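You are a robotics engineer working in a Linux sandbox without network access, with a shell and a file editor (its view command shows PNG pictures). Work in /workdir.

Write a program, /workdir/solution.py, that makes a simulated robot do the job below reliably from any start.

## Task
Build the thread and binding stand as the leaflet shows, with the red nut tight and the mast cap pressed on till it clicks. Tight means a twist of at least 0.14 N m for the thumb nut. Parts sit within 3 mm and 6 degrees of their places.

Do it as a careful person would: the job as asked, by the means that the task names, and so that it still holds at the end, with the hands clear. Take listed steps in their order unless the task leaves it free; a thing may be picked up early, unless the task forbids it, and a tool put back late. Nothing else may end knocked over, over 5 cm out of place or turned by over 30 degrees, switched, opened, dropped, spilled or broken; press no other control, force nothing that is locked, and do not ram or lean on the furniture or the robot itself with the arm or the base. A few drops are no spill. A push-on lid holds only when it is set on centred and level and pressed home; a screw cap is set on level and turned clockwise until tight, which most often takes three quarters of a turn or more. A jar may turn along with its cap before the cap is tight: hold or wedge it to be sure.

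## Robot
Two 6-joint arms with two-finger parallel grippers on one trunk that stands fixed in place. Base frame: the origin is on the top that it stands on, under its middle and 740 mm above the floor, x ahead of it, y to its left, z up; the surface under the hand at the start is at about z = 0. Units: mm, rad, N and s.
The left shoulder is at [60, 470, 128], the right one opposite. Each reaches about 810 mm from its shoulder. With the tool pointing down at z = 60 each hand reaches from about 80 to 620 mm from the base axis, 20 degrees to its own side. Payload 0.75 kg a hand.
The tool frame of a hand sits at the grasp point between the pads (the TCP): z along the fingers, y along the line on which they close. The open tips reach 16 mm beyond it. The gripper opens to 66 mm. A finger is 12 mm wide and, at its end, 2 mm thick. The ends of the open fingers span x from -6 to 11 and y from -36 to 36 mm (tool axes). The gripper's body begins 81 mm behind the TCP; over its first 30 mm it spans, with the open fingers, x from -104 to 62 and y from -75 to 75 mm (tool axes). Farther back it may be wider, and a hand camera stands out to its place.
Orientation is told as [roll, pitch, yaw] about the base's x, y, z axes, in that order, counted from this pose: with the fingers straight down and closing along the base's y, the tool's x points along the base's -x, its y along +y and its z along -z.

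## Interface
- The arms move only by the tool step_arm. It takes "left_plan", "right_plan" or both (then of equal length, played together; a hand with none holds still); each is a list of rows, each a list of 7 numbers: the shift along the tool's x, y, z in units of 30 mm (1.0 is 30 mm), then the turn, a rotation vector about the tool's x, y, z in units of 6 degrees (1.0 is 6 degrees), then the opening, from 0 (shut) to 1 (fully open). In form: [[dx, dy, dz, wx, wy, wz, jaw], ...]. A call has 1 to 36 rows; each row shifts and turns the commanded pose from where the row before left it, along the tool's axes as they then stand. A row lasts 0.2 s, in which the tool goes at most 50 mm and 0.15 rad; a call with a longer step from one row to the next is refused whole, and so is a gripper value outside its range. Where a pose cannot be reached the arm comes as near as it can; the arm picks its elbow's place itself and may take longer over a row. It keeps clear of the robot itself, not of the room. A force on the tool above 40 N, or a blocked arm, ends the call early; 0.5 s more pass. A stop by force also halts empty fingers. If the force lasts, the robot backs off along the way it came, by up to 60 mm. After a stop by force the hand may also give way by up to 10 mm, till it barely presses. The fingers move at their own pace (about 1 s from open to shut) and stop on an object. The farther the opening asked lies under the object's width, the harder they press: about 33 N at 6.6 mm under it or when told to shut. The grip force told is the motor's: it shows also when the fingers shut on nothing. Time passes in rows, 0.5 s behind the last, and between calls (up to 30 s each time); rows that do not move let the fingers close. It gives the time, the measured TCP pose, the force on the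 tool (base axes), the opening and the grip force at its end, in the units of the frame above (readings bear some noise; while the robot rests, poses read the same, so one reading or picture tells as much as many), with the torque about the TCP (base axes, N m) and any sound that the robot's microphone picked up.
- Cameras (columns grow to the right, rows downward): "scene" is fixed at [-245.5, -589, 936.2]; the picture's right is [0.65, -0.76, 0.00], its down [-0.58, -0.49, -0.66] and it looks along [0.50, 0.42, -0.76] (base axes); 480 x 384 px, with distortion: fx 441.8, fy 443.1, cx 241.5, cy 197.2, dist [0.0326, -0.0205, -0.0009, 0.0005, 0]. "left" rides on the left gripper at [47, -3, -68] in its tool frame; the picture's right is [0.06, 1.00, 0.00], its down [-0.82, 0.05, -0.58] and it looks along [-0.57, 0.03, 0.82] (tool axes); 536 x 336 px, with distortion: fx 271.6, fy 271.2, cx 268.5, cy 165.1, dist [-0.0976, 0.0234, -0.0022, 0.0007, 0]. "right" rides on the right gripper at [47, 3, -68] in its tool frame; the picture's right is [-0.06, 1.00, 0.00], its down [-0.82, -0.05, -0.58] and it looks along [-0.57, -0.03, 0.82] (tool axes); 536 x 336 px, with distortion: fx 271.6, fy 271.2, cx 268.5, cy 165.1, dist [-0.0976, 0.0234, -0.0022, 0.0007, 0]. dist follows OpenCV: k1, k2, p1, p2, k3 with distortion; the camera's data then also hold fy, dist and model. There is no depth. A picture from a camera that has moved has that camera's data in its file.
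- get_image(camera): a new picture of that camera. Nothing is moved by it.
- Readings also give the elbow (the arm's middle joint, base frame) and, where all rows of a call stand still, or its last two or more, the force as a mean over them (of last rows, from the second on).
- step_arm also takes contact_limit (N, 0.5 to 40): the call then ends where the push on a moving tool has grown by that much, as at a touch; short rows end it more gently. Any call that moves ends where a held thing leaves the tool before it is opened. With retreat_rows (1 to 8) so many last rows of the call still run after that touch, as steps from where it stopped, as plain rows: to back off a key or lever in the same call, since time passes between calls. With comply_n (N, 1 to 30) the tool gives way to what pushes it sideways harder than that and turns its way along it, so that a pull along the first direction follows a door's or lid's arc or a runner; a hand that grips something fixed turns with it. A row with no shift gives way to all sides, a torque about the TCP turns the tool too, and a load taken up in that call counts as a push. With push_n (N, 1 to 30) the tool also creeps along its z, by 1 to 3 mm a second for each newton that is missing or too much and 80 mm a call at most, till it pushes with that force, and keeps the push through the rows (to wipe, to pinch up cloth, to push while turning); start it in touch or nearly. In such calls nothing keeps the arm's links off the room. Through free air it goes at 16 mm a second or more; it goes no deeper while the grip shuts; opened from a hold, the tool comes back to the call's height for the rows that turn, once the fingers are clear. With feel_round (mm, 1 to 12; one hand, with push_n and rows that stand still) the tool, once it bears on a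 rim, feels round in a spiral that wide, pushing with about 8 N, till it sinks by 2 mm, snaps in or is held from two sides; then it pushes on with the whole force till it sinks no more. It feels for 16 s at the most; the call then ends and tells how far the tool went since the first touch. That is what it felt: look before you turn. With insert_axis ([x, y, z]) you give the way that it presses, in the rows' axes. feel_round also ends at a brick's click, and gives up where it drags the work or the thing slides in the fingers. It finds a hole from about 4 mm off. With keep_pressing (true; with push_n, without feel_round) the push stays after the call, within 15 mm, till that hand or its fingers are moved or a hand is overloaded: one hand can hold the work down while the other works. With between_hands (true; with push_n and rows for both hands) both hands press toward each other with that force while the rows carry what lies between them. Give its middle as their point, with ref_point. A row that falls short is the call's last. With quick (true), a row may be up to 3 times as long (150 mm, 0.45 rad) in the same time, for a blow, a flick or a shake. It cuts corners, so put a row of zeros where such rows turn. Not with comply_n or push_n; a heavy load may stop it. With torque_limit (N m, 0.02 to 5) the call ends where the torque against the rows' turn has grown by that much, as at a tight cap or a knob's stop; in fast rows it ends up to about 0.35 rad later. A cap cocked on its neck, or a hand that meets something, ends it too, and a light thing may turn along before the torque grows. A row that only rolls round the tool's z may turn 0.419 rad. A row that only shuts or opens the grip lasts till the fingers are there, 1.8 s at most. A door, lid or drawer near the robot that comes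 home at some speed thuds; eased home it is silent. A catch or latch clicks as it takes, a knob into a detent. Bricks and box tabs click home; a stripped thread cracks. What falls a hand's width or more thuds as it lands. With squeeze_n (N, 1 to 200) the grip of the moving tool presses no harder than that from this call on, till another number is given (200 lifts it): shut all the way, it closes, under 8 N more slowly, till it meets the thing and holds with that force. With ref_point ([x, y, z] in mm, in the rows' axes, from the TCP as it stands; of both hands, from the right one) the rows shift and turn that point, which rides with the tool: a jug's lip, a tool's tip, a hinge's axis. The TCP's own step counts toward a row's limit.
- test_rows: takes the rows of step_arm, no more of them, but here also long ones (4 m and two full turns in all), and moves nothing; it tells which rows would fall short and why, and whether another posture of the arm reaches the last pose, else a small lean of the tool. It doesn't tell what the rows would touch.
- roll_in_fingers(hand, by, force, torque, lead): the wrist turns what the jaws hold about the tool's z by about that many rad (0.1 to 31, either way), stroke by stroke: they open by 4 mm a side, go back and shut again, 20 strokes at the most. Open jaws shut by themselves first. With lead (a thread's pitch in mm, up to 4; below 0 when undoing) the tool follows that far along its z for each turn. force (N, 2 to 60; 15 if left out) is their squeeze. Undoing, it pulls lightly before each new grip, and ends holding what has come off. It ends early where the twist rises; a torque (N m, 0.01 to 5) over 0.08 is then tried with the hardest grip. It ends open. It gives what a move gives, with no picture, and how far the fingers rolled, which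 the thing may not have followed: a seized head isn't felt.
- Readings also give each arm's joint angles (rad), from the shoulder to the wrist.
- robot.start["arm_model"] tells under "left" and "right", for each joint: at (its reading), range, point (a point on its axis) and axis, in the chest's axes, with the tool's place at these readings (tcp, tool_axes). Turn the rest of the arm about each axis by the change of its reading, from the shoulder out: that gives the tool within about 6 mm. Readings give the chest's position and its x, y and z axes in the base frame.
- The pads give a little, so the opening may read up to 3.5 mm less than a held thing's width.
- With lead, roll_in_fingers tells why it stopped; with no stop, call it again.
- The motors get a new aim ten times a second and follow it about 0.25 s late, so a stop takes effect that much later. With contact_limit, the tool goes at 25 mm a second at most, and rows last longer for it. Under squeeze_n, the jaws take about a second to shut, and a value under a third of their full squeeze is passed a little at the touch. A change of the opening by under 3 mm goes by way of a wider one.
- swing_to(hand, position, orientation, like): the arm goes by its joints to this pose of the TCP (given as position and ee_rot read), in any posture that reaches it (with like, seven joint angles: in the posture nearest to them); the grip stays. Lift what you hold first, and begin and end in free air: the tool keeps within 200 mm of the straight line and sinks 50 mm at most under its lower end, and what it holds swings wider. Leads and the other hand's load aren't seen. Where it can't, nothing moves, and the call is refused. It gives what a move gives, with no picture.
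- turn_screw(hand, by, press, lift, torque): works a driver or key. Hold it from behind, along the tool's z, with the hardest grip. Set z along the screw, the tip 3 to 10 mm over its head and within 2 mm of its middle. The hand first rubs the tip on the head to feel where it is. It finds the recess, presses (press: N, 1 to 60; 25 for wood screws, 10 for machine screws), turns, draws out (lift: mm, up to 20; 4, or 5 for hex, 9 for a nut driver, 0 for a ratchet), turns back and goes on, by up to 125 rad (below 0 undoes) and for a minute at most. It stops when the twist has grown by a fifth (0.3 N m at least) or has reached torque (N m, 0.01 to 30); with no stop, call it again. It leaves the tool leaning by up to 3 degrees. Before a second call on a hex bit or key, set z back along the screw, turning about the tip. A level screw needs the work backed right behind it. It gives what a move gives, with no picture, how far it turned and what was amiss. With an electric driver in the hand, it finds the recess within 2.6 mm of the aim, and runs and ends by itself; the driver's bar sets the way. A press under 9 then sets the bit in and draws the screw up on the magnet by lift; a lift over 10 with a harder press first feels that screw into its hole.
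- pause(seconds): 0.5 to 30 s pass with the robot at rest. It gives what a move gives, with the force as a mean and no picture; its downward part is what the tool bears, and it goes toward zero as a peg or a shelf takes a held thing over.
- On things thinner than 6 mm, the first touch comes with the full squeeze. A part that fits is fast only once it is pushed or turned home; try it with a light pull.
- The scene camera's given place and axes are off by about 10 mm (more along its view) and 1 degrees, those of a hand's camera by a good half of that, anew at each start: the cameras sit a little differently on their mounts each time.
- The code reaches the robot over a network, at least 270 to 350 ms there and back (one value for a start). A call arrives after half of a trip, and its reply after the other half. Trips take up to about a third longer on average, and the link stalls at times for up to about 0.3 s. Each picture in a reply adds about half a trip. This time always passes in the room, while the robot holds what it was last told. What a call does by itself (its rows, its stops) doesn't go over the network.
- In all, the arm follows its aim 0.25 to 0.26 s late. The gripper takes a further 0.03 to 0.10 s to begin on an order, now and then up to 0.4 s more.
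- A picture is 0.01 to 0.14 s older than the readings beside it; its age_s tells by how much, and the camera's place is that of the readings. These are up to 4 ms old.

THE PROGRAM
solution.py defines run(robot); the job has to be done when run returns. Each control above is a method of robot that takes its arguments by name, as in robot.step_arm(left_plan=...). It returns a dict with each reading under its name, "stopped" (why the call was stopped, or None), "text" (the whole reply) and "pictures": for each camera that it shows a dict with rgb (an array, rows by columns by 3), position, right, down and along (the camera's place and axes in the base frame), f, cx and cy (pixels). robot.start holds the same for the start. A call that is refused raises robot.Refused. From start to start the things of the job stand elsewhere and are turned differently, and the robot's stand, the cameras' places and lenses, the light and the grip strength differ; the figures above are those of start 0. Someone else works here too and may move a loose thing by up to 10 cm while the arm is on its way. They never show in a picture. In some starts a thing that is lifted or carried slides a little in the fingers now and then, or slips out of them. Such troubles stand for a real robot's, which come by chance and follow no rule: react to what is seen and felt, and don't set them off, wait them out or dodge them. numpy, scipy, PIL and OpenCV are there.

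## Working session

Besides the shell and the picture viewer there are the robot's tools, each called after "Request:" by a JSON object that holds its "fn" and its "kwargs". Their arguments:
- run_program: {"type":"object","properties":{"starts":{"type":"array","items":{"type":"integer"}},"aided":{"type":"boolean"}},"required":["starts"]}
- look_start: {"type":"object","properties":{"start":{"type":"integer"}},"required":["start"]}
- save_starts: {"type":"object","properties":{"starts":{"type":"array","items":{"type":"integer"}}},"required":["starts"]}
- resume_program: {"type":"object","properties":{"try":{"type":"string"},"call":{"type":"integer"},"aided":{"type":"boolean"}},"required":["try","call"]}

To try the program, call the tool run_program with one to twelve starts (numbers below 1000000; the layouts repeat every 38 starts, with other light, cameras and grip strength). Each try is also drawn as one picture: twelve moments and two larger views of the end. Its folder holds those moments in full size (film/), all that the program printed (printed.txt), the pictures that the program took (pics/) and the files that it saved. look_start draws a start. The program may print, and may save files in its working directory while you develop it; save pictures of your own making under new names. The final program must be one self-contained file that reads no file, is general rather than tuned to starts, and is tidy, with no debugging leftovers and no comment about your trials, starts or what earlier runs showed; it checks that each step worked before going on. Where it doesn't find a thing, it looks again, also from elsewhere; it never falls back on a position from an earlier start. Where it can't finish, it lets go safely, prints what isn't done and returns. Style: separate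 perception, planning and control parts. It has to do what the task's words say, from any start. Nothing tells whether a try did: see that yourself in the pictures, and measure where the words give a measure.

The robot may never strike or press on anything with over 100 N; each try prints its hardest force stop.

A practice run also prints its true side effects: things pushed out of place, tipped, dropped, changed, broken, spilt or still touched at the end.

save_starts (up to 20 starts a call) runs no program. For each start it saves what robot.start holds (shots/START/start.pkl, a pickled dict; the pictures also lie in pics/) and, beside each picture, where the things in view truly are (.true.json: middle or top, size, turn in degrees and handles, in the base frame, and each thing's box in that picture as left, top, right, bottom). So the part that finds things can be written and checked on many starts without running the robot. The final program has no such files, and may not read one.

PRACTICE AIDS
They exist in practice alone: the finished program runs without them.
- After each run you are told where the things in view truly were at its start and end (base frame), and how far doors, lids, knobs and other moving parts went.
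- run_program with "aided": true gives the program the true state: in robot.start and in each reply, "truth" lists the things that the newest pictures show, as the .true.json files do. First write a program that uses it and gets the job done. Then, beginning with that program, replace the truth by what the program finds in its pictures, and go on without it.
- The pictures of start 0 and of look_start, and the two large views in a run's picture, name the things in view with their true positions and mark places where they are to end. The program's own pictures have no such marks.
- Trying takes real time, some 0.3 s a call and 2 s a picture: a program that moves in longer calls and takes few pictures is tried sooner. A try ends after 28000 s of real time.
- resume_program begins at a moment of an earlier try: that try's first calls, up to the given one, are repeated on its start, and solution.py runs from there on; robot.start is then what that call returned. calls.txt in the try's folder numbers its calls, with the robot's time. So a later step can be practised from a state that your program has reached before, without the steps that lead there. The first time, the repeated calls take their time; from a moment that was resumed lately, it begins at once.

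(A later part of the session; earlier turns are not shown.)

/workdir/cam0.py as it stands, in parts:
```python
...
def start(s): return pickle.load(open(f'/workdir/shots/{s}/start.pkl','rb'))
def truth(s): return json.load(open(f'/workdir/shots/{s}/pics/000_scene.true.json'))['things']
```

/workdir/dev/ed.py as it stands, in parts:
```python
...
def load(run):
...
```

```bash
cd /workdir && cat dev/ed.py && cat dev/geo.py && cat dev/kin.py && cat cam0.py mont.py
```

```text
"""offline edge model tools"""
import numpy as np, cv2, math, pickle, json
from scipy.spatial.transform import Rotation as Rot
from scipy.ndimage import map_coordinates
import sys; sys.path.insert(0,'/workdir')
from base import *
def expm(v): return cv2.Rodrigues(np.asarray(v,float))[0]
def logm(R): return Rot.from_matrix(R).as_rotvec()
class Cam:
    def __init__(s,pic):
        s.f=np.array([pic['f'],pic['fy']]); s.c=np.array([pic['cx'],pic['cy']]); s.d=np.array(pic['dist'])
        s.rgb=pic['rgb']; s.h,s.w=s.rgb.shape[:2]
        s.p=np.array(pic['position'],float); s.R=Rot.from_matrix(np.array([pic['right'],pic['down'],pic['along']]).T).as_matrix()
        s.p0=s.p.copy(); s.R0=s.R.copy(); s.mask=None
        s.img=cv2.GaussianBlur(s.rgb.astype(np.float32),(0,0),0.6)
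    def pix(s,c):
        x=c[...,0]/c[...,2];y=c[...,1]/c[...,2];k1,k2,p1,p2,k3=s.d;r2=x*x+y*y;g=1+r2*(k1+r2*(k2+r2*k3))
        return np.stack([x*g+2*p1*x*y+p2*(r2+2*x*x),y*g+p1*(r2+2*y*y)+2*p2*x*y],-1)*s.f+s.c
    def proj(s,P): return s.pix((P-s.p)@s.R)
    def ray(s,uv):
        x=cv2.undistortPointsIter(np.array(uv,float).reshape(-1,1,2),np.array([[s.f[0],0,s.c[0]],[0,s.f[1],s.c[1]],[0,0,1]]),s.d,None,None,(3,30,1e-6))[:,0]
        return np.c_[x,np.ones(len(x))]@s.R.T
    def hit(s,uv,z):
        d=s.ray(uv); return s.p+d*((z-s.p[2])/d[:,2])[:,None]
class Shape:
    def __init__(s): s.E=[];s.K=[];s.rounds=[];s.boxes=[]
    # edge: A(x,y,z,r),B(x,y,z,r); kind,(a0,a1),silhouette only
    def rim(s,z,r,x=0,y=0,arc=(0,2*np.pi),sil=False): s.E.append([x,y,z,r,x,y,z,r]); s.K.append((0,*arc,sil)); return s
    def line(s,a,b,sil=False): s.E.append([*a,0,*b,0]); s.K.append((2,0,0,sil)); return s
    def side(s,z0,r0,z1,r1,x=0,y=0): s.E.append([x,y,z0,r0,x,y,z1,r1]); s.K.append((1,0,0,False)); return s
    def turn(s,z0,z1,r0,r1=None,x=0,y=0,foot=True,top=True,sil=False):
        r1=r0 if r1 is None else r1
        s.rounds.append([x,y,z0,r0,z1,r1]); s.side(z0,r0,z1,r1,x,y)
        if foot: s.rim(z0,r0,x,y,sil=(foot=='s'))
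        if top: s.rim(z1,r1,x,y,sil=(top=='s'))
        return s
    def soft(s,z0,z1,r,c,x=0,y=0,top='s'):
        s.turn(z0,z0+c,r-c,r,x,y,'s','s'); s.turn(z0+c,z1-c,r,r,x,y,False,'s'); s.turn(z1-c,z1,r,r-c,x,y,False,top); return s
    def rect(s,z,a,b,x=0,y=0):
        c=[(x-a,y-b,z),(x+a,y-b,z),(x+a,y+b,z),(x-a,y+b,z)]
        for i in range(4): s.line(c[i],c[(i+1)%4])
        return s
    def box(s,z0,z1,a,b,x=0,y=0,foot=True):
        s.boxes.append([x-a,y-b,z0,x+a,y+b,z1]); s.rect(z1,a,b,x,y)
        if foot: s.rect(z0,a,b,x,y)
        for i in(-a,a):
            for j in(-b,b): s.line((x+i,y+j,z0),(x+i,y+j,z1))
        return s
    def done(s):
        s.E=np.array(s.E,float);s.K=np.array(s.K,float);s.rounds=np.array(s.rounds,float).reshape(-1,6);s.boxes=np.array(s.boxes,float).reshape(-1,6);return s
    def hides(s,P,eye,t0=0.,t1=1.,m=0.12):
        D=eye-P; D=np.where(np.abs(D)<1e-9,1e-9,D); out=np.zeros(len(P),bool)
        if len(s.rounds):
            x,y,z0,r0,z1,r1=s.rounds.T[:,:,None]
            a=(z0+m-P[:,2])/D[:,2];b=(z1-m-P[:,2])/D[:,2];lo=np.maximum(np.minimum(a,b),t0);hi=np.minimum(np.maximum(a,b),t1)
            k=(r1-r0)/(z1-z0);px=P[:,0]-x;py=P[:,1]-y;pr=r0-m+k*(P[:,2]-z0);dr=k*D[:,2]
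            A=D[:,0]**2+D[:,1]**2-dr**2;Bq=px*D[:,0]+py*D[:,1]-pr*dr;C=px**2+py**2-pr**2
            tm=np.clip(-Bq/np.where(np.abs(A)<1e-9,1e-9,A),lo,hi)
            f=np.minimum.reduce([A*t*t+2*Bq*t+C for t in(lo,hi,tm)])
            out|=((f<0)&(lo<hi)).any(0)
        if len(s.boxes):
            a=(s.boxes[:,None,:3]+m-P)/D;b=(s.boxes[:,None,3:]-m-P)/D
            out|=(np.maximum(np.minimum(a,b).max(2),t0)<np.minimum(np.maximum(a,b).min(2),t1)).any(0)
        return out
    def samples(s,eye,f,gap=2.5):
        I=[];T=[];A=[]
        for i,(e,k) in enumerate(zip(s.E,s.K)):
            sc=f/np.linalg.norm(eye-(e[:3]+e[4:7])/2)/gap
            if k[0]==0:
                n=max(3,int(e[3]*(k[2]-k[1])*sc)); a=k[1]+(np.arange(n)+.5)/n*(k[2]-k[1]); t=np.zeros(n)
            else:
                d=e[4:7]-e[:3]; v=eye-(e[:3]+e[4:7])/2; n=int(np.linalg.norm(np.cross(d,v))/np.linalg.norm(v)*sc)
                if n<2: continue
                t=(np.arange(1,n))/n; a=np.zeros(n-1)
                if k[0]==1:
                    v=eye-e[:3]; c=(e[3]+(e[7]-e[3])/(e[6]-e[2])*v[2])/math.hypot(v[0],v[1])
                    if abs(c)>.95: continue
                    b=math.atan2(v[1],v[0]); a=np.r_[a+b+math.acos(c),a+b-math.acos(c)]; t=np.r_[t,t]
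            I.append(np.full(len(t),i));T.append(t);A.append(a)
        return np.concatenate(I),np.concatenate(T),np.concatenate(A)
    def points(s,I,T,A):
        e=s.E[I]; m=e[:,:4]*(1-T[:,None])+e[:,4:]*T[:,None]
        return m[:,:3]+m[:,3:]*np.c_[np.cos(A),np.sin(A),0*A]
class Thing:
    def __init__(s,kind,p,yaw=0.): s.kind=kind;s.p=np.array(p,float);s.R=rz(yaw)
def outline(cam,th,things,SH):
    sh=SH[th.kind]; eye=(cam.p-th.p)@th.R
    I,T,A=sh.samples(eye,cam.f[0]); L=sh.points(I,T,A); rim=sh.K[I,0]==0
    L2=sh.points(I,T+0.01*~rim,A+0.01*rim)
    W=L@th.R.T+th.p; C=(W-cam.p)@cam.R
    ok=(C[:,2]>20)&(np.abs(C[:,0])<1.3*C[:,2])&(np.abs(C[:,1])<.9*C[:,2])
    I,T,A,L,L2,W=[v[ok] for v in(I,T,A,L,L2,W)]
    uv=cam.proj(W); d=cam.proj(L2@th.R.T+th.p)-uv; n=np.c_[-d[:,1],d[:,0]]/(np.linalg.norm(d,axis=1)[:,None]+1e-12)
    ok=(uv>4).all(1)&(uv[:,0]<cam.w-5)&(uv[:,1]<cam.h-5)
    if cam.mask is not None: ok[ok]=cam.mask[uv[ok,1].astype(int),uv[ok,0].astype(int)]==0
    if ok.any():
        ok&=~sh.hides(L,eye)
        ok&=~((sh.K[I,3]>0)&sh.hides(L,eye,-1,0))
        for o in things:
            if o is not th and ok.any(): ok&=~SH[o.kind].hides((W-o.p)@o.R,(cam.p-o.p)@o.R,m=-.8 if o.p[2]>th.p[2]+.5 or o.kind not in('base','rack') else 0.2)
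    return dict(I=I[ok],T=T[ok],A=A[ok],L=L[ok],uv=uv[ok],n=n[ok])
def profile(cam,uv,n,R):
    s=np.arange(-R-1,R+1.01,.5); t=np.c_[n[:,1],-n[:,0]]; pr=0
    for o in(-.8,0,.8):
        X=((uv+o*t)[:,None]+s[None,:,None]*n[:,None]).astype(np.float32)
        pr=pr+cv2.remap(cam.img,X[...,0],X[...,1],cv2.INTER_CUBIC,borderMode=cv2.BORDER_REPLICATE)/3
    g=np.linalg.norm(pr[:,2:]-pr[:,:-2],axis=2)/1.732
    return s[1:-1],g
def search(cam,uv,n,R):
    s,g=profile(cam,uv,n,R)
    pk=(g[:,1:-1]>=g[:,:-2])&(g[:,1:-1]>g[:,2:])
    sc=pk*np.sqrt(g[:,1:-1])*np.exp(-.5*(s[1:-1]/(.6*R))**2)
    j=sc.argmax(1)+1;r=np.arange(len(j));a,b,c=g[r,j-1],g[r,j],g[r,j+1]
    off=s[j]+.25*(a-c)/np.minimum(a-2*b+c,-1e-6)
    return np.where(sc.max(1)>0,off,0),np.where(sc.max(1)>0,b,0)
def draw(cam,things,SH,k=3):
    im=cv2.resize(cam.rgb[...,::-1],None,fx=k,fy=k,interpolation=cv2.INTER_CUBIC)
    for th in things:
        for u in outline(cam,th,things,SH)['uv']: cv2.circle(im,tuple(((u+.5)*k*16-8).astype(int)),12,(255,0,255),-1,cv2.LINE_AA,4)
    return im
def load(run):
    log=pickle.load(open(f'/workdir/runs/{run}/log.pkl','rb')); out=[]; last=None; hist=[]
    for r in log:
        if 'left_position' in r: last=r; hist.append(r)
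        for h,p in r['pictures'].items():
            c=Cam(p); c.hand=h; c.read=last; c.hist=list(hist[-4:])
            if h!='scene': c.q=np.delete(last[h+'_joint angles'],2); c.tp=np.array(last[h+'_position']); c.tR=rot_of(last[h+'_ee_rot'])
            out.append(c)
    return out
from ed import *
G0=dict(cz0=7,plf=0,df=0,fc=.6,gc=.6,rcc=.6,kc=.6,bf=2.5,bx=60,by=198,br=20,bz=12,bc=2,pA=140,pM=78,pB=16,pS=-134,sr=11.5,sh=4.4,sz=28,mo=11,mi=6.5,mz=42,tr=16,tz=20,ur=5,uz=76,vr=4,vz=90,
 plr=45,plt=2.5,plhr=11,plz=15,plh=4.4, fr=28,fh=11.5,fz=9, hr0=15,hr1=13,hz1=36,hr2=11,hz=41,hh=4.5,
 cr0=34,cr1=23,cz1=104,cr2=13,cz2=110,ctr=12.5,cz=120,ch=10, gr=19,gh=5.4,gz=8, dr=64,dt=2.5,dhr=17,dz=15,dh=5.4, rr=47,rz=22,rh=19,rc=22,
 kr=11.5,kh=5.4,kz=12,nr=16,nz=12,nh=4.2,ar=8.5,az=15,az2=17,ar2=6, gl=62,gw=7,gez=12,ger=9,geh=4,gbz=10,gbx=10,gby=10,gi=4.4,gtz=12,
 kx=23,ky0=-118,ky1=-24,kz1=30,kq=12,kqz=32,kpy=22,kpz=6,pr=4,pl=100,ml=226,mw=6,mt=4)
def shapes(g):
    g=type('G',(),g); S={}
    def new(n): S[n]=Shape(); return S[n]
    s=new('base')
    a,b=g.bx-g.br,g.by-g.br
    for z0,z1,r in((g.bf,g.bz-g.bc,g.br),(g.bz-g.bc,g.bz,g.br-g.bc)):
        s.boxes+=[[-a-r,-b,z0,a+r,b,z1],[-a,-b-r,z0,a,b+r,z1]]
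        for k,(i,j) in enumerate(((1,1),(-1,1),(-1,-1),(1,-1))): s.rounds.append([i*a,j*b,z0,r,z1,r])
    for z,r in((g.bz-g.bc,g.br),(g.bz,g.br-g.bc),(g.bf,g.br)):
        for k,(i,j) in enumerate(((1,1),(-1,1),(-1,-1),(1,-1))): s.rim(z,r,i*a,j*b,(k*np.pi/2,(k+1)*np.pi/2),sil=True)
        for i in(-1,1): s.line((i*(a+r),-b,z),(i*(a+r),b,z),True); s.line((-a,i*(b+r),z),(a,i*(b+r),z),True)
    for y in(g.pA,g.pB): s.turn(g.bz,g.sz,g.sr,y=y,foot=False).rim(g.sz,g.sh,0,y)
    s.box(g.bz,g.mz,g.mo,g.mo,y=g.pM).rect(g.mz,g.mi,g.mi,0,g.pM)
    s.turn(g.bz,g.tz,g.tr,y=g.pS,foot=False).turn(g.tz,g.uz,g.ur,y=g.pS,foot=False).turn(g.uz,g.vz,g.vr,y=g.pS,foot=False)
    new('cone plate').soft(g.plf,g.plt,g.plr,.3).turn(g.plt,g.plz,g.plhr).rim(g.plz,g.plh)
    new('foam ring').soft(0,g.fz,g.fr,g.fc).rim(g.fz,g.fh)
    new('cone holder').turn(0,g.hz1,g.hr0,g.hr1,top='s').turn(g.hz1,g.hz,g.hr1,g.hr2,foot=False).rim(g.hz,g.hh)
    for n in('blue','yellow'): new(n+' thread cone').turn(g.cz0,g.cz1,g.cr0,g.cr1,top='s').turn(g.cz1,g.cz2,g.cr1,g.cr2,foot=False,top=False).turn(g.cz2,g.cz,g.ctr).rim(g.cz,g.ch)
    new('felt brake ring').soft(0,g.gz,g.gr,g.gc).rim(g.gz,g.gh)
    new('reel disc').soft(g.df,g.dt,g.dr,.3).turn(g.dt,g.dz,g.dhr,foot=False).rim(g.dz,g.dh)
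    new('small binding roll').soft(0,g.rz,g.rr,g.rcc).rim(g.rz,g.rh).rim(g.rz,g.rc)
    new('brass collar').soft(0,g.kz,g.kr,g.kc).rim(g.kz,g.kh)
    new('nut').turn(0,g.nz,g.nr).rim(g.nz,g.nh)
    new('cap').turn(0,g.az,g.ar,top='s').turn(g.az,g.az2,g.ar,g.ar2,foot=False,top='s')
    s=new('guide arm').box(0,g.gtz,g.gbx,g.gby).rect(g.gtz,g.gi,g.gi)
    for i in(-1,1):
        s.turn(0,g.gez,g.ger,x=i*g.gl,top='s').rim(g.gez,g.geh,i*g.gl)
        s.boxes.append([min(0,i*g.gl),-g.gw,0,max(0,i*g.gl),g.gw,g.gbz])
        for j in(-1,1):
            for z in(0,g.gbz): s.line((i*g.gbx,j*g.gw,z),(i*(g.gl-7),j*g.gw,z),True)
    new('spool pin').turn(0,g.pl-1,g.pr,foot='s',top=False).turn(g.pl-1,g.pl,g.pr,g.pr-1,foot='s',top='s')
    new('square mast').box(0,g.ml,g.mw,g.mw).box(g.ml,246,g.mt,g.mt,foot=False)
    new('rack').box(0,g.kz1,g.kx,(g.ky1-g.ky0)/2,y=(g.ky1+g.ky0)/2).box(g.kpz,g.kqz,g.kq,g.kq)
    return {k:v.done() for k,v in S.items()}
def coarse(cam,things,SH,R=30,roll=4):
    O=[outline(cam,t,things,SH) for t in things if t.kind not in('rack',)]
    uv=np.concatenate([o['uv'] for o in O]);n=np.concatenate([o['n'] for o in O])
    if len(uv)<30: return
    W=np.concatenate([o['L']@t.R.T+t.p for o,t in zip(O,[t for t in things if t.kind not in('rack',)])])
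    k=max(1,len(uv)//250);W=W[::k];n=n[::k]
    im=cv2.GaussianBlur(cam.img,(0,0),1.5);gx=cv2.Sobel(im,-1,1,0)/8;gy=cv2.Sobel(im,-1,0,1)/8
    gx[cam.mask>0]=0;gy[cam.mask>0]=0
    def sc(R_,p):
        u=np.rint(cam.pix((W-p)@R_)).astype(int);x=np.clip(u[:,0],0,cam.w-1);y=np.clip(u[:,1],0,cam.h-1)
        return np.sqrt(np.minimum(np.linalg.norm(gx[y,x]*n[:,:1]+gy[y,x]*n[:,1:],axis=1),25)).sum()
    best=(0,)
    for r in np.radians(np.arange(-roll,roll+.1,2)):
        for a in np.arange(-R,R+1,3)/271:
            for b in np.arange(-R,R+1,3)/271:
                R_=cam.R@expm([a,b,r]); v=sc(R_,cam.p)
                if v>best[0]: best=(v,R_)
    cam.R=best[1]
def measure(cam,things,SH,R):
    M=[]
    for k,t in enumerate(things):
        if np.linalg.norm(t.p-cam.p)>(600 if t.kind=='base' else 480): continue
        o=outline(cam,t,things,SH)
        if len(o['uv'])<8: continue
        off,g=search(cam,o['uv'],o['n'],R); ok=g>2.5
        o={a:b[ok] for a,b in o.items()}; o['m']=o['uv']+o['n']*off[ok,None]; o['w']=np.minimum(g[ok]/12,1); o['k']=k
        M.append(o)
    return M
def resid(cam,t,o,L=None): return ((cam.proj((o['L'] if L is None else L)@t.R.T+t.p)-o['m'])*o['n']).sum(1)
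def jac(cam,t,o):
    W=o['L']@t.R.T+t.p; C=(W-cam.p)@cam.R; u=cam.pix(C)
    g=np.stack([((cam.pix(C+e*1e-2)-u)*o['n']).sum(1)*100 for e in np.eye(3)],1)@cam.R.T
    return ((u-o['m'])*o['n']).sum(1),g,W
def fitcam(cam,things,SH,Rs=(10,8,6,4,3,2),sp=10,sr=.06):
    for R in Rs:
        M=measure(cam,things,SH,R)
        for it in range(3):
            H=np.diag([1/sp**2]*3+[1/sr**2]*3);b=H@np.r_[cam.p-cam.p0,logm(cam.R@cam.R0.T)]
            for o in M:
                r,g,W=jac(cam,things[o['k']],o);J=-np.c_[g,np.cross(W-cam.p,g)];w=o['w']/(1+(r/(R*.3))**2)/R
                H+=J.T@(J*w[:,None]);b+=J.T@(w*r)
            d=-np.linalg.solve(H,b);cam.p=cam.p+d[:3];cam.R=expm(d[3:])@cam.R
    cam.H=H
def ba(C,things,G,free,R=3,tsig=.3,sp=10,sr=.06):
    SH=shapes(G); keys=list(free); SD=[shapes({**G,k:G[k]+.01}) for k in keys]
    nt=len(things);N=6*len(C)+6*nt+len(keys);H=np.zeros((N,N));b=np.zeros(N);rr=[]
    for i,cam in enumerate(C):
        s=slice(6*i,6*i+6);P=np.diag([1/sp**2]*3+[1/sr**2]*3);H[s,s]+=P;b[s]+=P@np.r_[cam.p-cam.p0,logm(cam.R@cam.R0.T)]
        Hc=np.zeros((6,6));ra=[]
        for o in measure(cam,[t if getattr(t,'when',lambda i:True)(cam) else Thing(t.kind,(9e3,0,0)) for t in things],SH,R):
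            t=things[o['k']];r,g,W=jac(cam,t,o);w=o['w']/(1+(r/(R*.25))**2)/R*2;rr.append(r);ra.append(r)
            J=[-np.c_[g,np.cross(W-cam.p,g)],np.c_[g,np.cross(W-t.p,g)]];ix=[*range(6*i,6*i+6),*range(6*len(C)+6*o['k'],6*len(C)+6*o['k']+6)]
            Hc+=J[0].T@(J[0]*w[:,None])
            for j,sd in enumerate(SD):
                if np.abs(sd[t.kind].E-SH[t.kind].E).max()>1e-6:
                    J.append((((sd[t.kind].points(o['I'],o['T'],o['A'])-o['L'])@t.R.T)*g).sum(1)[:,None]*100);ix.append(N-len(keys)+j)
            J=np.hstack(J);H[np.ix_(ix,ix)]+=J.T@(J*w[:,None]);b[ix]+=J.T@(w*r)
        cam.H=Hc; cam.res=np.median(np.abs(np.concatenate(ra))) if ra else 9
    for k,t in enumerate(things):
        s=slice(6*len(C)+6*k,6*len(C)+6*k+6);tr=getattr(t,'true',None);ti=.02 if t.kind in('spool pin','square mast') else 1e-4
        P=np.diag(1/np.array([tsig if tr is not None else 20]*2+[.01,ti,ti,.3])**2)
        H[s,s]+=P;b[s]+=P@np.r_[t.p-(tr if tr is not None else t.p),np.cross([0,0,1],t.R[:,2])]
    for j,k in enumerate(keys): H[N-len(keys)+j,N-len(keys)+j]+=1/2.**2
    d=-np.linalg.solve(H,b)
    for i,cam in enumerate(C): cam.p=cam.p+d[6*i:6*i+3];cam.R=expm(d[6*i+3:6*i+6])@cam.R
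    for k,t in enumerate(things): v=d[6*len(C)+6*k:];t.p=t.p+v[:3];t.R=expm(v[3:6])@t.R
    for j,k in enumerate(keys): G[k]+=d[N-len(keys)+j]
    return np.median(np.abs(np.concatenate(rr)))
def true_things(s):
    T=[]
    for t in json.load(open(f'/workdir/shots/{s}/pics/000_scene.true.json'))['things']:
        th=Thing(t['name'],[*t['centre'][:2],t['foot_top_z'][0]],np.radians(t['yaw']));th.true=th.p.copy();T.append(th)
    return T
def setmask(C):
    for c in C:
        m=np.load(f'/workdir/dev/mask_{c.hand}.npy'); m=cv2.morphologyEx(m,cv2.MORPH_CLOSE,np.ones((9,9),np.uint8)); c.mask=cv2.dilate(m,np.ones((9,9),np.uint8))
from geo import *
from scipy.optimize import least_squares
CAMP={'left':np.array([47,-3.,-68.7]),'right':np.array([47,3.,-68.3])}
def frames(h,q):
    g=-SIDE[h]; p=np.array([60,470*SIDE[h],128.]);A=[];P=[]
    R=np.eye(3);A.append(g*R[:,2]);P.append(p);R=rz(g*q[0]);A.append(R[:,1]);P.append(p);R=R@ry(q[1]);p=p+R@[59.55,0,300]
    A.append(R[:,1]);P.append(p);R=R@ry(q[2]);p=p+R@[0,0,300.];A.append(g*R[:,2]);P.append(p);R=R@rz(g*q[3]);A.append(R[:,1]);P.append(p)
    R=R@ry(q[4]);A.append(g*R[:,2]);P.append(p);R=R@rz(g*q[5]);return np.array(A),np.array(P),p+R@[0,0,199.75],R
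def grav(h,q):
    A,P,t,R=frames(h,q); ms=[(.8,(P[1]+P[2]*2.5)/3.5,1),(.32,P[2]*.65+P[3]*.35,2),(.41,P[2]*.17+P[3]*.83,3),(.12,P[3]+R[:,2]*45,4),(.65,P[3]+R@[-12,0,85],5)]
    return np.array([sum(A[j]@np.cross(c-P[j],[0,0,-9.81e-3*m]) for m,c,k in ms if k>=j) for j in range(6)])
def prep(C):
    for h in('left','right'):
        L=[c for c in C if c.hand==h]
        if not L: continue
        mp=np.mean([c.tR.T@(c.p0-c.tp) for c in L],0);mR=Rot.from_matrix([c.tR.T@c.R0 for c in L]).mean().as_matrix()
        for c in L:
            c.mp=mp;c.mR=mR;c.g=grav(h,c.q)
            qs=[np.delete(r[h+'_joint angles'],2) for r in c.hist]; s=np.zeros(6)
            for a,b in zip(qs[:-1],qs[1:]): s=np.clip(s+(b-a)/.005,-1,1)
            c.sg=s
def pred(c,x):
    q=c.q+x[:6]+x[12:18]*c.g+x[18:24]*c.sg
    A,P,p,R=frames(c.hand,q); p=p+x[27]*(P[2]-P[1])/306+x[28]*(P[3]-P[2])/300
    B=expm([x[29],x[30],0]); p=P[0]+B@(p-P[0]); R=B@R@expm(x[31:34])
    return p+R@(c.mp+x[6:9])+x[24:27],R@expm(x[9:12])@c.mR
def err(c,x):
    p,R=pred(c,x); return np.r_[c.p-p,logm(c.R@R.T)]
def kfit(L,sig,sp=.7,sr=.003):
    Ws=[np.linalg.cholesky(np.linalg.inv(np.linalg.inv(c.H/8+np.diag([1e-4]*3+[1]*3))+np.diag([sp**2]*3+[sr**2]*3))).T for c in L]
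    f=lambda x:np.concatenate([W@err(c,x*sig) for c,W in zip(L,Ws)]+[x])
    r=least_squares(f,np.zeros(len(sig)),loss='soft_l1',f_scale=1.5,max_nfev=15); sd=np.sqrt(np.diag(np.linalg.inv(r.jac.T@r.jac)))
    return r.x*sig,sd*sig,r.cost
SIG=np.r_[[.04]*6,[4]*3,[.01]*3,[.01]*6,[.005]*6,[1e-3]*5,[1e-6]*5]
def show(x,sd):
    for n,a,b,k in(('off',0,6,57.3),('mp',6,9,1),('mr',9,12,57.3),('flex',12,18,57.3),('lash',18,24,57.3),('base',24,29,1),('tilt',29,34,57.3)): print(' ',n,x[a:b]*k,'+-',sd[a:b]*k)
import numpy as np,cv2,pickle,json
def proj(p,P):
    R=np.array([p['right'],p['down'],p['along']],float)
    c=(np.asarray(P,float)-np.array(p['position']))@R.T
    x=c[...,0]/c[...,2];y=c[...,1]/c[...,2]
    k1,k2,p1,p2,k3=p['dist'];r2=x*x+y*y;g=1+r2*(k1+r2*(k2+r2*k3))
    return np.stack([p['f']*(x*g+2*p1*x*y+p2*(r2+2*x*x))+p['cx'],p['fy']*(y*g+p1*(r2+2*y*y)+2*p2*x*y)+p['cy']],-1)
def top(p,s=3.,z=0,xr=(-60,780),yr=(-760,680)):
    X,Y=np.meshgrid(np.arange(xr[1],xr[0],-s),np.arange(yr[1],yr[0],-s),indexing='ij')
    uv=proj(p,np.stack([X,Y,X*0+z],-1)).astype(np.float32)
    return cv2.remap(p['rgb'][...,::-1],uv[...,0],uv[...,1],cv2.INTER_CUBIC)
def start(s): return pickle.load(open(f'/workdir/shots/{s}/start.pkl','rb'))
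def truth(s): return json.load(open(f'/workdir/shots/{s}/pics/000_scene.true.json'))['things']
import sys,cv2,numpy as np
def mont(files,out,cols=3,s=1.0):
    ims=[cv2.imread(f) if isinstance(f,str) else f for f in files]
    ims=[cv2.resize(i,None,fx=s,fy=s,interpolation=cv2.INTER_CUBIC) for i in ims]
    h=max(i.shape[0] for i in ims);w=max(i.shape[1] for i in ims)
    rows=(len(ims)+cols-1)//cols
    M=np.zeros((rows*h,cols*w,3),np.uint8)
    for k,i in enumerate(ims):
        M[k//cols*h:k//cols*h+i.shape[0],k%cols*w:k%cols*w+i.shape[1]]=i
        if isinstance(files[k],str): cv2.putText(M,files[k][-22:-4],(k%cols*w+2,k//cols*h+12),0,0.4,(0,0,255),1)
    cv2.imwrite(out,M)
if __name__=='__main__':
    mont(sys.argv[4:],sys.argv[1],int(sys.argv[2]),float(sys.argv[3]))
```

```bash
cd /workdir && rm dev/ba0.pkl dev/ba1.pkl dev/ba2.pkl dev/ba3.pkl; df -h /workdir; ls start0/pics runs/007_start1 runs/007_start1/pics | head -60; cat shots/0/pics/000_scene.true.json | head -c 3000; python -c "
import pickle
s=pickle.load(open('shots/0/start.pkl','rb'))
print(s.keys()); print(s['text'])"
```

```text
Filesystem      Size  Used Avail Use% Mounted on
/dev/vda        252G  1.9G   80G   3% /
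runs/007_start1:
calls.txt
film
film.png
log.pkl
pics
printed.txt
solution.py

runs/007_start1/pics:
000_left.json
000_left.png
000_right.json
000_right.png
000_scene.json
000_scene.png
009_scene.json
009_scene.png
011_left.json
011_left.png
013_left.json
013_left.png
016_left.json
016_left.png
018_left.json
018_left.png
020_left.json
020_left.png
023_left.json
023_left.png
025_left.json
025_left.png
028_left.json
028_left.png
030_left.json
030_left.png
035_left.json
035_left.png
037_left.json
037_left.png
040_left.json
040_left.png
044_right.json
044_right.png
046_right.json
046_right.png
048_right.json
048_right.png
051_right.json
051_right.png
053_right.json
053_right.png
056_right.json
056_right.png
058_right.json
058_right.png
061_right.json
061_right.png
063_right.json
063_right.png
{"time_s": 0.0, "things": [{"name": "spool pin", "centre": [405.0, 90.0, 56.0], "size": [8.0, 8.0, 100.0], "yaw": -90.0, "tilt": 0, "foot_top_z": [6.0, 106.0], "box": [200, 146, 205, 166]}, {"name": "cone plate", "centre": [97.0, 271.0, 8.0], "size": [92.0, 90.0, 15.0], "yaw": -28.0, "tilt": 0, "foot_top_z": [0.0, 15.0], "box": [63, 192, 97, 218]}, {"name": "foam ring", "centre": [257.0, 233.0, 5.0], "size": [58.0, 58.0, 9.0], "yaw": 45.0, "tilt": 0, "foot_top_z": [0.0, 9.0], "box": [123, 170, 143, 186]}, {"name": "cone holder", "centre": [455.0, -18.0, 21.0], "size": [31.0, 31.0, 41.0], "yaw": -1.0, "tilt": 0, "foot_top_z": [0.0, 41.0], "box": [237, 167, 248, 183]}, {"name": "blue thread cone", "centre": [193.0, 402.0, 60.0], "size": [68.0, 68.0, 120.0], "yaw": -123.0, "tilt": 0, "foot_top_z": [0.0, 120.0], "box": [60, 132, 90, 172]}, {"name": "spool pin", "centre": [405.0, 42.0, 56.0], "size": [8.0, 8.0, 100.0], "yaw": -90.0, "tilt": 0, "foot_top_z": [6.0, 106.0], "box": [212, 153, 217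, 173]}, {"name": "cone plate", "centre": [384.0, 232.0, 8.0], "size": [92.0, 90.0, 15.0], "yaw": -84.0, "tilt": 0, "foot_top_z": [0.0, 15.0], "box": [150, 145, 180, 166]}, {"name": "foam ring", "centre": [142.0, -346.0, 5.0], "size": [58.0, 58.0, 9.0], "yaw": -144.0, "tilt": 0, "foot_top_z": [0.0, 9.0], "box": [255, 311, 281, 337]}, {"name": "cone holder", "centre": [180.0, -156.0, 21.0], "size": [31.0, 31.0, 41.0], "yaw": 46.0, "tilt": 0, "foot_top_z": [0.0, 41.0], "box": [209, 255, 221, 273]}, {"name": "yellow thread cone", "centre": [412.0, 426.0, 60.0], "size": [68.0, 68.0, 120.0], "yaw": 166.0, "tilt": 0, "foot_top_z": [0.0, 120.0], "box": [115, 93, 139, 131]}, {"name": "felt brake ring", "centre": [396.0, -587.0, 4.0], "size": [40.0, 38.0, 8.0], "yaw": -97.0, "tilt": 0, "foot_top_z": [0.0, 8.0], "box": [409, 298, 428, 315]}, {"name": "reel disc", "centre": [290.0, -339.0, 8.0], "size": [130.0, 127.0, 15.0], "yaw": -173.0, "tilt": 0, "foot_top_z": [0.0, 15.0], "box": [275, 264, 287, 297]}, {"name": "reel disc", "centre": [447.0, -414.0, 8.0], "size": [130.0, 127.0, 15.0], "yaw": 89.0, "tilt": 0, "foot_top_z": [0.0, 15.0], "box": [372, 236, 388, 275]}, {"name": "small binding roll", "centre": [283.0, -488.0, 11.0], "size": [96.0, 94.0, 22.0], "yaw": -80.0, "tilt": 0, "foot_top_z": [0.0, 22.0], "box": [334, 293, 380, 337]}, {"name": "brass collar", "centre": [399.0, -286.0, 6.0], "size": [24.0, 23.0, 12.0], "yaw": 160.0, "tilt": 0, "foot_top_z": [0.0, 12.0]}, {"name": "square mast", "centre": [405.0, 138.0, 129.0], "size": [12.0, 12.0, 246.0], "yaw": -90.0, "tilt": 0, "foot_top_z": [6.0, 252.0], "box": [182, 103, 193, 159]}]}dict_keys(['stopped', 'text', 'time_s', 'left_position', 'left_ee_rot', 'left_ft_force', 'left_ft_torque', 'left_opening', 'left_gripper_force',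 'left_joint angles', 'left_elbow', 'right_position', 'right_ee_rot', 'right_ft_force', 'right_ft_torque', 'right_opening', 'right_gripper_force', 'right_joint angles', 'right_elbow', 'chest position', 'chest axes', 'pictures', 'arm_model'])
time_s: 0.0
left_position: [343.0, 79.9, 213.4]
left_ee_rot: [0.014, 0.01, -0.005]
left_ft_force: [-0.6, -0.7, 0.1]
left_ft_torque: [-0.01, 0.01, -0.01]
left_opening: 65.8
left_gripper_force: 0.0
left_joint angles: [0.942, 0.468, 0.0, 0.956, 0.0, 1.735, 0.937]
left_elbow: [173.6, 318.8, 368.8]
right_position: [395.9, -469.1, 207.7]
right_ee_rot: [-0.002, 0.014, 0.0]
right_ft_force: [0.5, -0.9, 0.1]
right_ft_torque: [-0.02, -0.01, -0.01]
right_opening: 66.2
right_gripper_force: 0.1
right_joint angles: [0.003, -0.066, 0.0, 1.717, -0.002, 1.506, 0.002]
right_elbow: [98.0, -472.9, 431.8]
chest position: [0.0, -0.2, 127.9]
chest axes: [[1.0, 0.0, 0.0], [0.0, 1.0, 0.0], [0.0, 0.0, 1.0]]
```

View /workdir/start0/pics/000_scene.png

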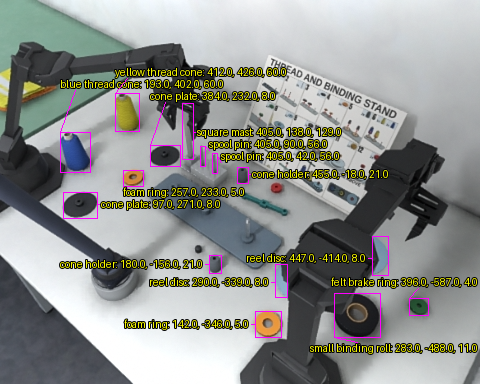

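```bash
cd /workdir && ls runs/007_start1/pics/*.png | tr '\n' ' '; python mont.py v/a.png 3 1.0 runs/007_start1/pics/{013,016,018,020,023,025}_left.png runs/007_start1/pics/{046,048,051,053,056,058}_right.png; python mont.py v/b.png 3 1.0 $(ls runs/007_start1/pics/*.png | tail -8) runs/007_start1/pics/040_left.png
```

```text
runs/007_start1/pics/000_left.png runs/007_start1/pics/000_right.png runs/007_start1/pics/000_scene.png runs/007_start1/pics/009_scene.png runs/007_start1/pics/011_left.png runs/007_start1/pics/013_left.png runs/007_start1/pics/016_left.png runs/007_start1/pics/018_left.png runs/007_start1/pics/020_left.png runs/007_start1/pics/023_left.png runs/007_start1/pics/025_left.png runs/007_start1/pics/028_left.png runs/007_start1/pics/030_left.png runs/007_start1/pics/035_left.png runs/007_start1/pics/037_left.png runs/007_start1/pics/040_left.png runs/007_start1/pics/044_right.png runs/007_start1/pics/046_right.png runs/007_start1/pics/048_right.png runs/007_start1/pics/051_right.png runs/007_start1/pics/053_right.png runs/007_start1/pics/056_right.png runs/007_start1/pics/058_right.png runs/007_start1/pics/061_right.png runs/007_start1/pics/063_right.png runs/007_start1/pics/068_right.png runs/007_start1/pics/070_right.png runs/007_start1/pics/073_right.png runs/007_start1/pics/079_right.png runs/007_start1/pics/083_right.png runs/007_start1/pics/086_right.png runs/007_start1/pics/090_right.png runs/007_start1/pics/092_right.png 
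```

View /workdir/v/a.png

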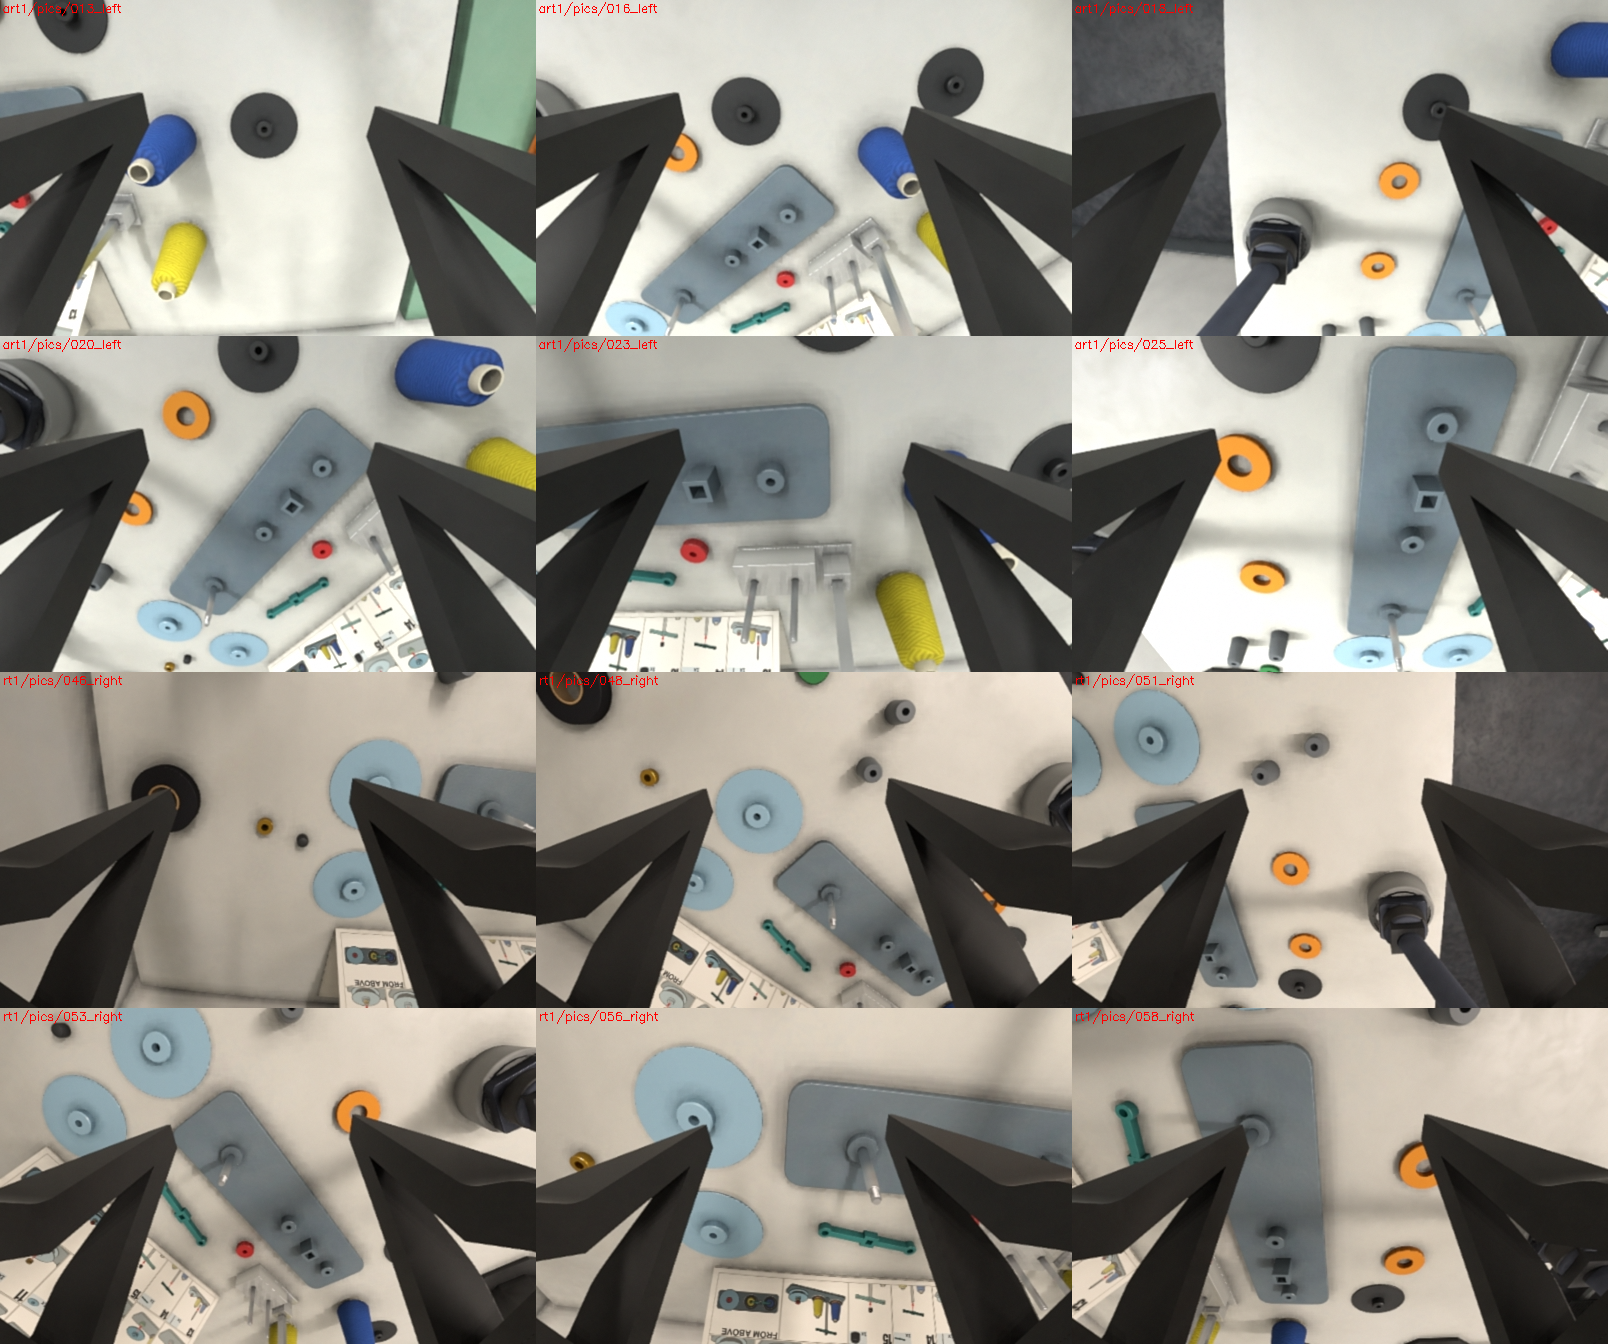

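View /workdir/v/b.png

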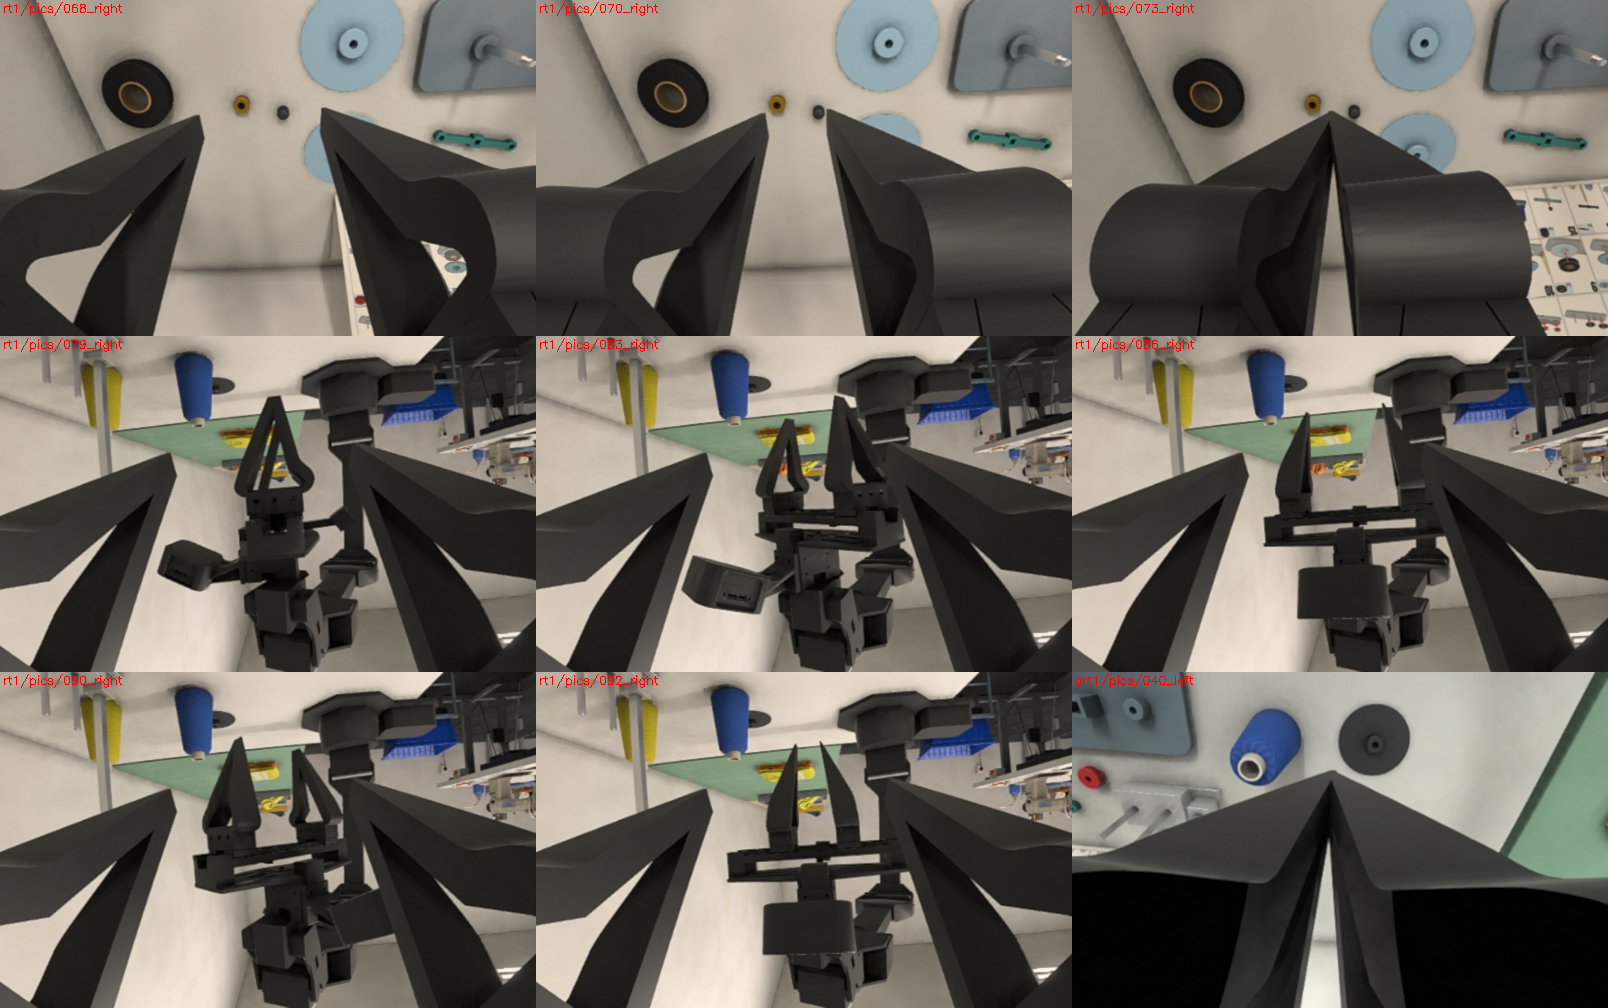

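```bash
cd /workdir && cat > t.py <<'E'
from cam0 import *
from base import *
for s in range(38):
    S=start(s); T=truth(s); m=[t for t in T if t['name']=='square mast']
    m=m[0] if m else dict(centre=[0,0,0],yaw=0)
    print(s,np.rint(S['left_position']).astype(int),np.round(S['left_ee_rot'],1),np.rint(S['right_position']).astype(int),np.round(S['right_ee_rot'],1),'mast',np.array(m['centre'][:2],int),int(m['yaw']))
E
python t.py; python - <<'E'
import pickle
s=pickle.load(open('/workdir/shots/0/start.pkl','rb'))
print({k:(v if k!='rgb' else v.shape) for k,v in s['pictures']['left'].items()})
E
```

```text
0 [343  80 213] [ 0.  0. -0.] [ 396 -469  208] [-0.  0.  0.] mast [405 138] -90
1 [323 143 242] [ 0.  0. -0.] [ 269 -103  214] [-0.  0.  0.] mast [475 205] -90
2 [372 189 214] [ 0.  0. -0.] [ 330 -124  214] [-0.  0.  0.] mast [409 215] -81
3 [392 616 198] [-0.  0.  0.] [ 398 -374  253] [-0.  0.  0.] mast [447   9] -87
4 [317 155 282] [ 0.  0. -0.] [ 336 -106  237] [-0.  0.  0.] mast [447 150] -85
5 [333 117 214] [ 0.  0. -0.] [ 332 -253  248] [-0.  0.  0.] mast [469 155] -99
6 [328 130 214] [ 0.  0. -0.] [ 321 -145  214] [-0.  0.  0.] mast [535  80] -95
7 [315 158 241] [ 0.  0. -0.] [ 329 -127  214] [-0.  0.  0.] mast [471 173] -65
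8 [324 140 214] [ 0.  0. -0.] [ 270 -102  214] [-0.  0.  0.] mast [451 193] -62
9 [340 242 272] [ 0.  0. -0.] [279 -73 214] [-0.  0.  0.] mast [475 293] -90
10 [347  62 236] [ 0.  0. -0.] [ 288 -204  279] [-0.  0.  0.] mast [435  80] -59
11 [341  89 213] [ 0.  0. -0.] [ 346 -232  260] [-0.  0.  0.] mast [418  84] -96
12 [341  90 213] [ 0.  0. -0.] [ 371 -190  214] [-0.  0.  0.] mast [459 138] -92
13 [316 274 282] [0. 0. 0.] [286 -35 212] [-0.  0.  0.] mast [478 308] -78
14 [337 102 214] [ 0.  0. -0.] [ 324 -137  240] [-0.  0.  0.] mast [515 200] -112
15 [341  87 213] [ 0.  0. -0.] [ 326 -134  214] [-0.  0.  0.] mast [414  89] -92
16 [324 139 214] [ 0.  0. -0.] [ 311 -165  238] [-0.  0.  0.] mast [490 140] -104
17 [327 132 214] [ 0.  0. -0.] [ 377 -178  215] [-0.  0.  0.] mast [480 210] -90
18 [346  65 212] [ 0.  0. -0.] [ 352 -224  214] [-0.  0.  0.] mast [500  86] -102
19 [350  42 213] [ 0.  0. -0.] [ 420 -299  214] [-0.  0.  0.] mast [475 119] -87
20 [286  34 265] [ 0.  0. -0.] [ 296 -194  268] [-0.  0.  0.] mast [462 100] -80
21 [325 136 214] [ 0.  0. -0.] [ 395 -469  208] [-0.  0.  0.] mast [472 205] -74
22 [351  37 212] [ 0.  0. -0.] [ 290 -201  285] [-0.  0.  0.] mast [484  96] -74
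23 [336 107 243] [ 0.  0. -0.] [ 306 -173  273] [-0.  0.  0.] mast [509 155] -97
24 [346  65 213] [ 0.  0. -0.] [ 375 -182  214] [-0.  0.  0.] mast [481  -4] -92
25 [338  98 247] [ 0.  0. -0.] [ 284 -211  286] [-0.  0.  0.] mast [406  90] -66
26 [332 119 214] [ 0.  0. -0.] [ 324 -138  214] [-0.  0.  0.] mast [475 193] -90
27 [327 134 260] [ 0.  0. -0.] [ 325 -136  260] [-0.  0.  0.] mast [470 202] -101
28 [340  92 213] [ 0.  0. -0.] [ 357 -216  215] [-0.  0.  0.] mast [475 143] -90
29 [350  38 213] [ 0.  0. -0.] [ 310 -281  333] [-0.  0.  0.] mast [498 111] -68
30 [362 279 242] [ 0.  0. -0.] [349 -53 234] [-0.  0.  0.] mast [540 162] -100
31 [312 167 269] [ 0.  0. -0.] [ 396 -470  264] [-0.  0.  0.] mast [473 200] -93
32 [364 204 214] [ 0.  0. -0.] [347 -64 212] [-0.  0.  0.] mast [439 175] -91
33 [394 135 214] [ 0.  0. -0.] [ 379 -175  215] [-0.  0.  0.] mast [468 146] -88
34 [288  14 213] [ 0.  0. -0.] [ 395 -470  209] [-0.  0.  0.] mast [387  29] -72
35 [298 190 263] [ 0.  0. -0.] [ 396 -470  257] [-0.  0.  0.] mast [478 196] -81
36 [334 115 213] [ 0.  0. -0.] [ 361 -208  215] [-0.  0.  0.] mast [410 153] -69
37 [321 268 248] [0. 0. 0.] [ 396 -470  243] [-0.  0.  0.] mast [475 254] -90
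{'position': array([295.8,  76.4, 283. ]), 'right': array([-0.0545,  0.9984,  0.0146]), 'down': array([0.8219, 0.0365, 0.5684]), 'along': array([ 0.567 ,  0.0429, -0.8226]), 'f': 271.6, 'cx': 268.5, 'cy': 165.1, 'fy': 271.2, 'dist': array([-0.0976,  0.0234, -0.0022,  0.0007,  0.    ]), 'model': 'radial', 'age_s': 0.097, 'rgb': (336, 536, 3)}
```

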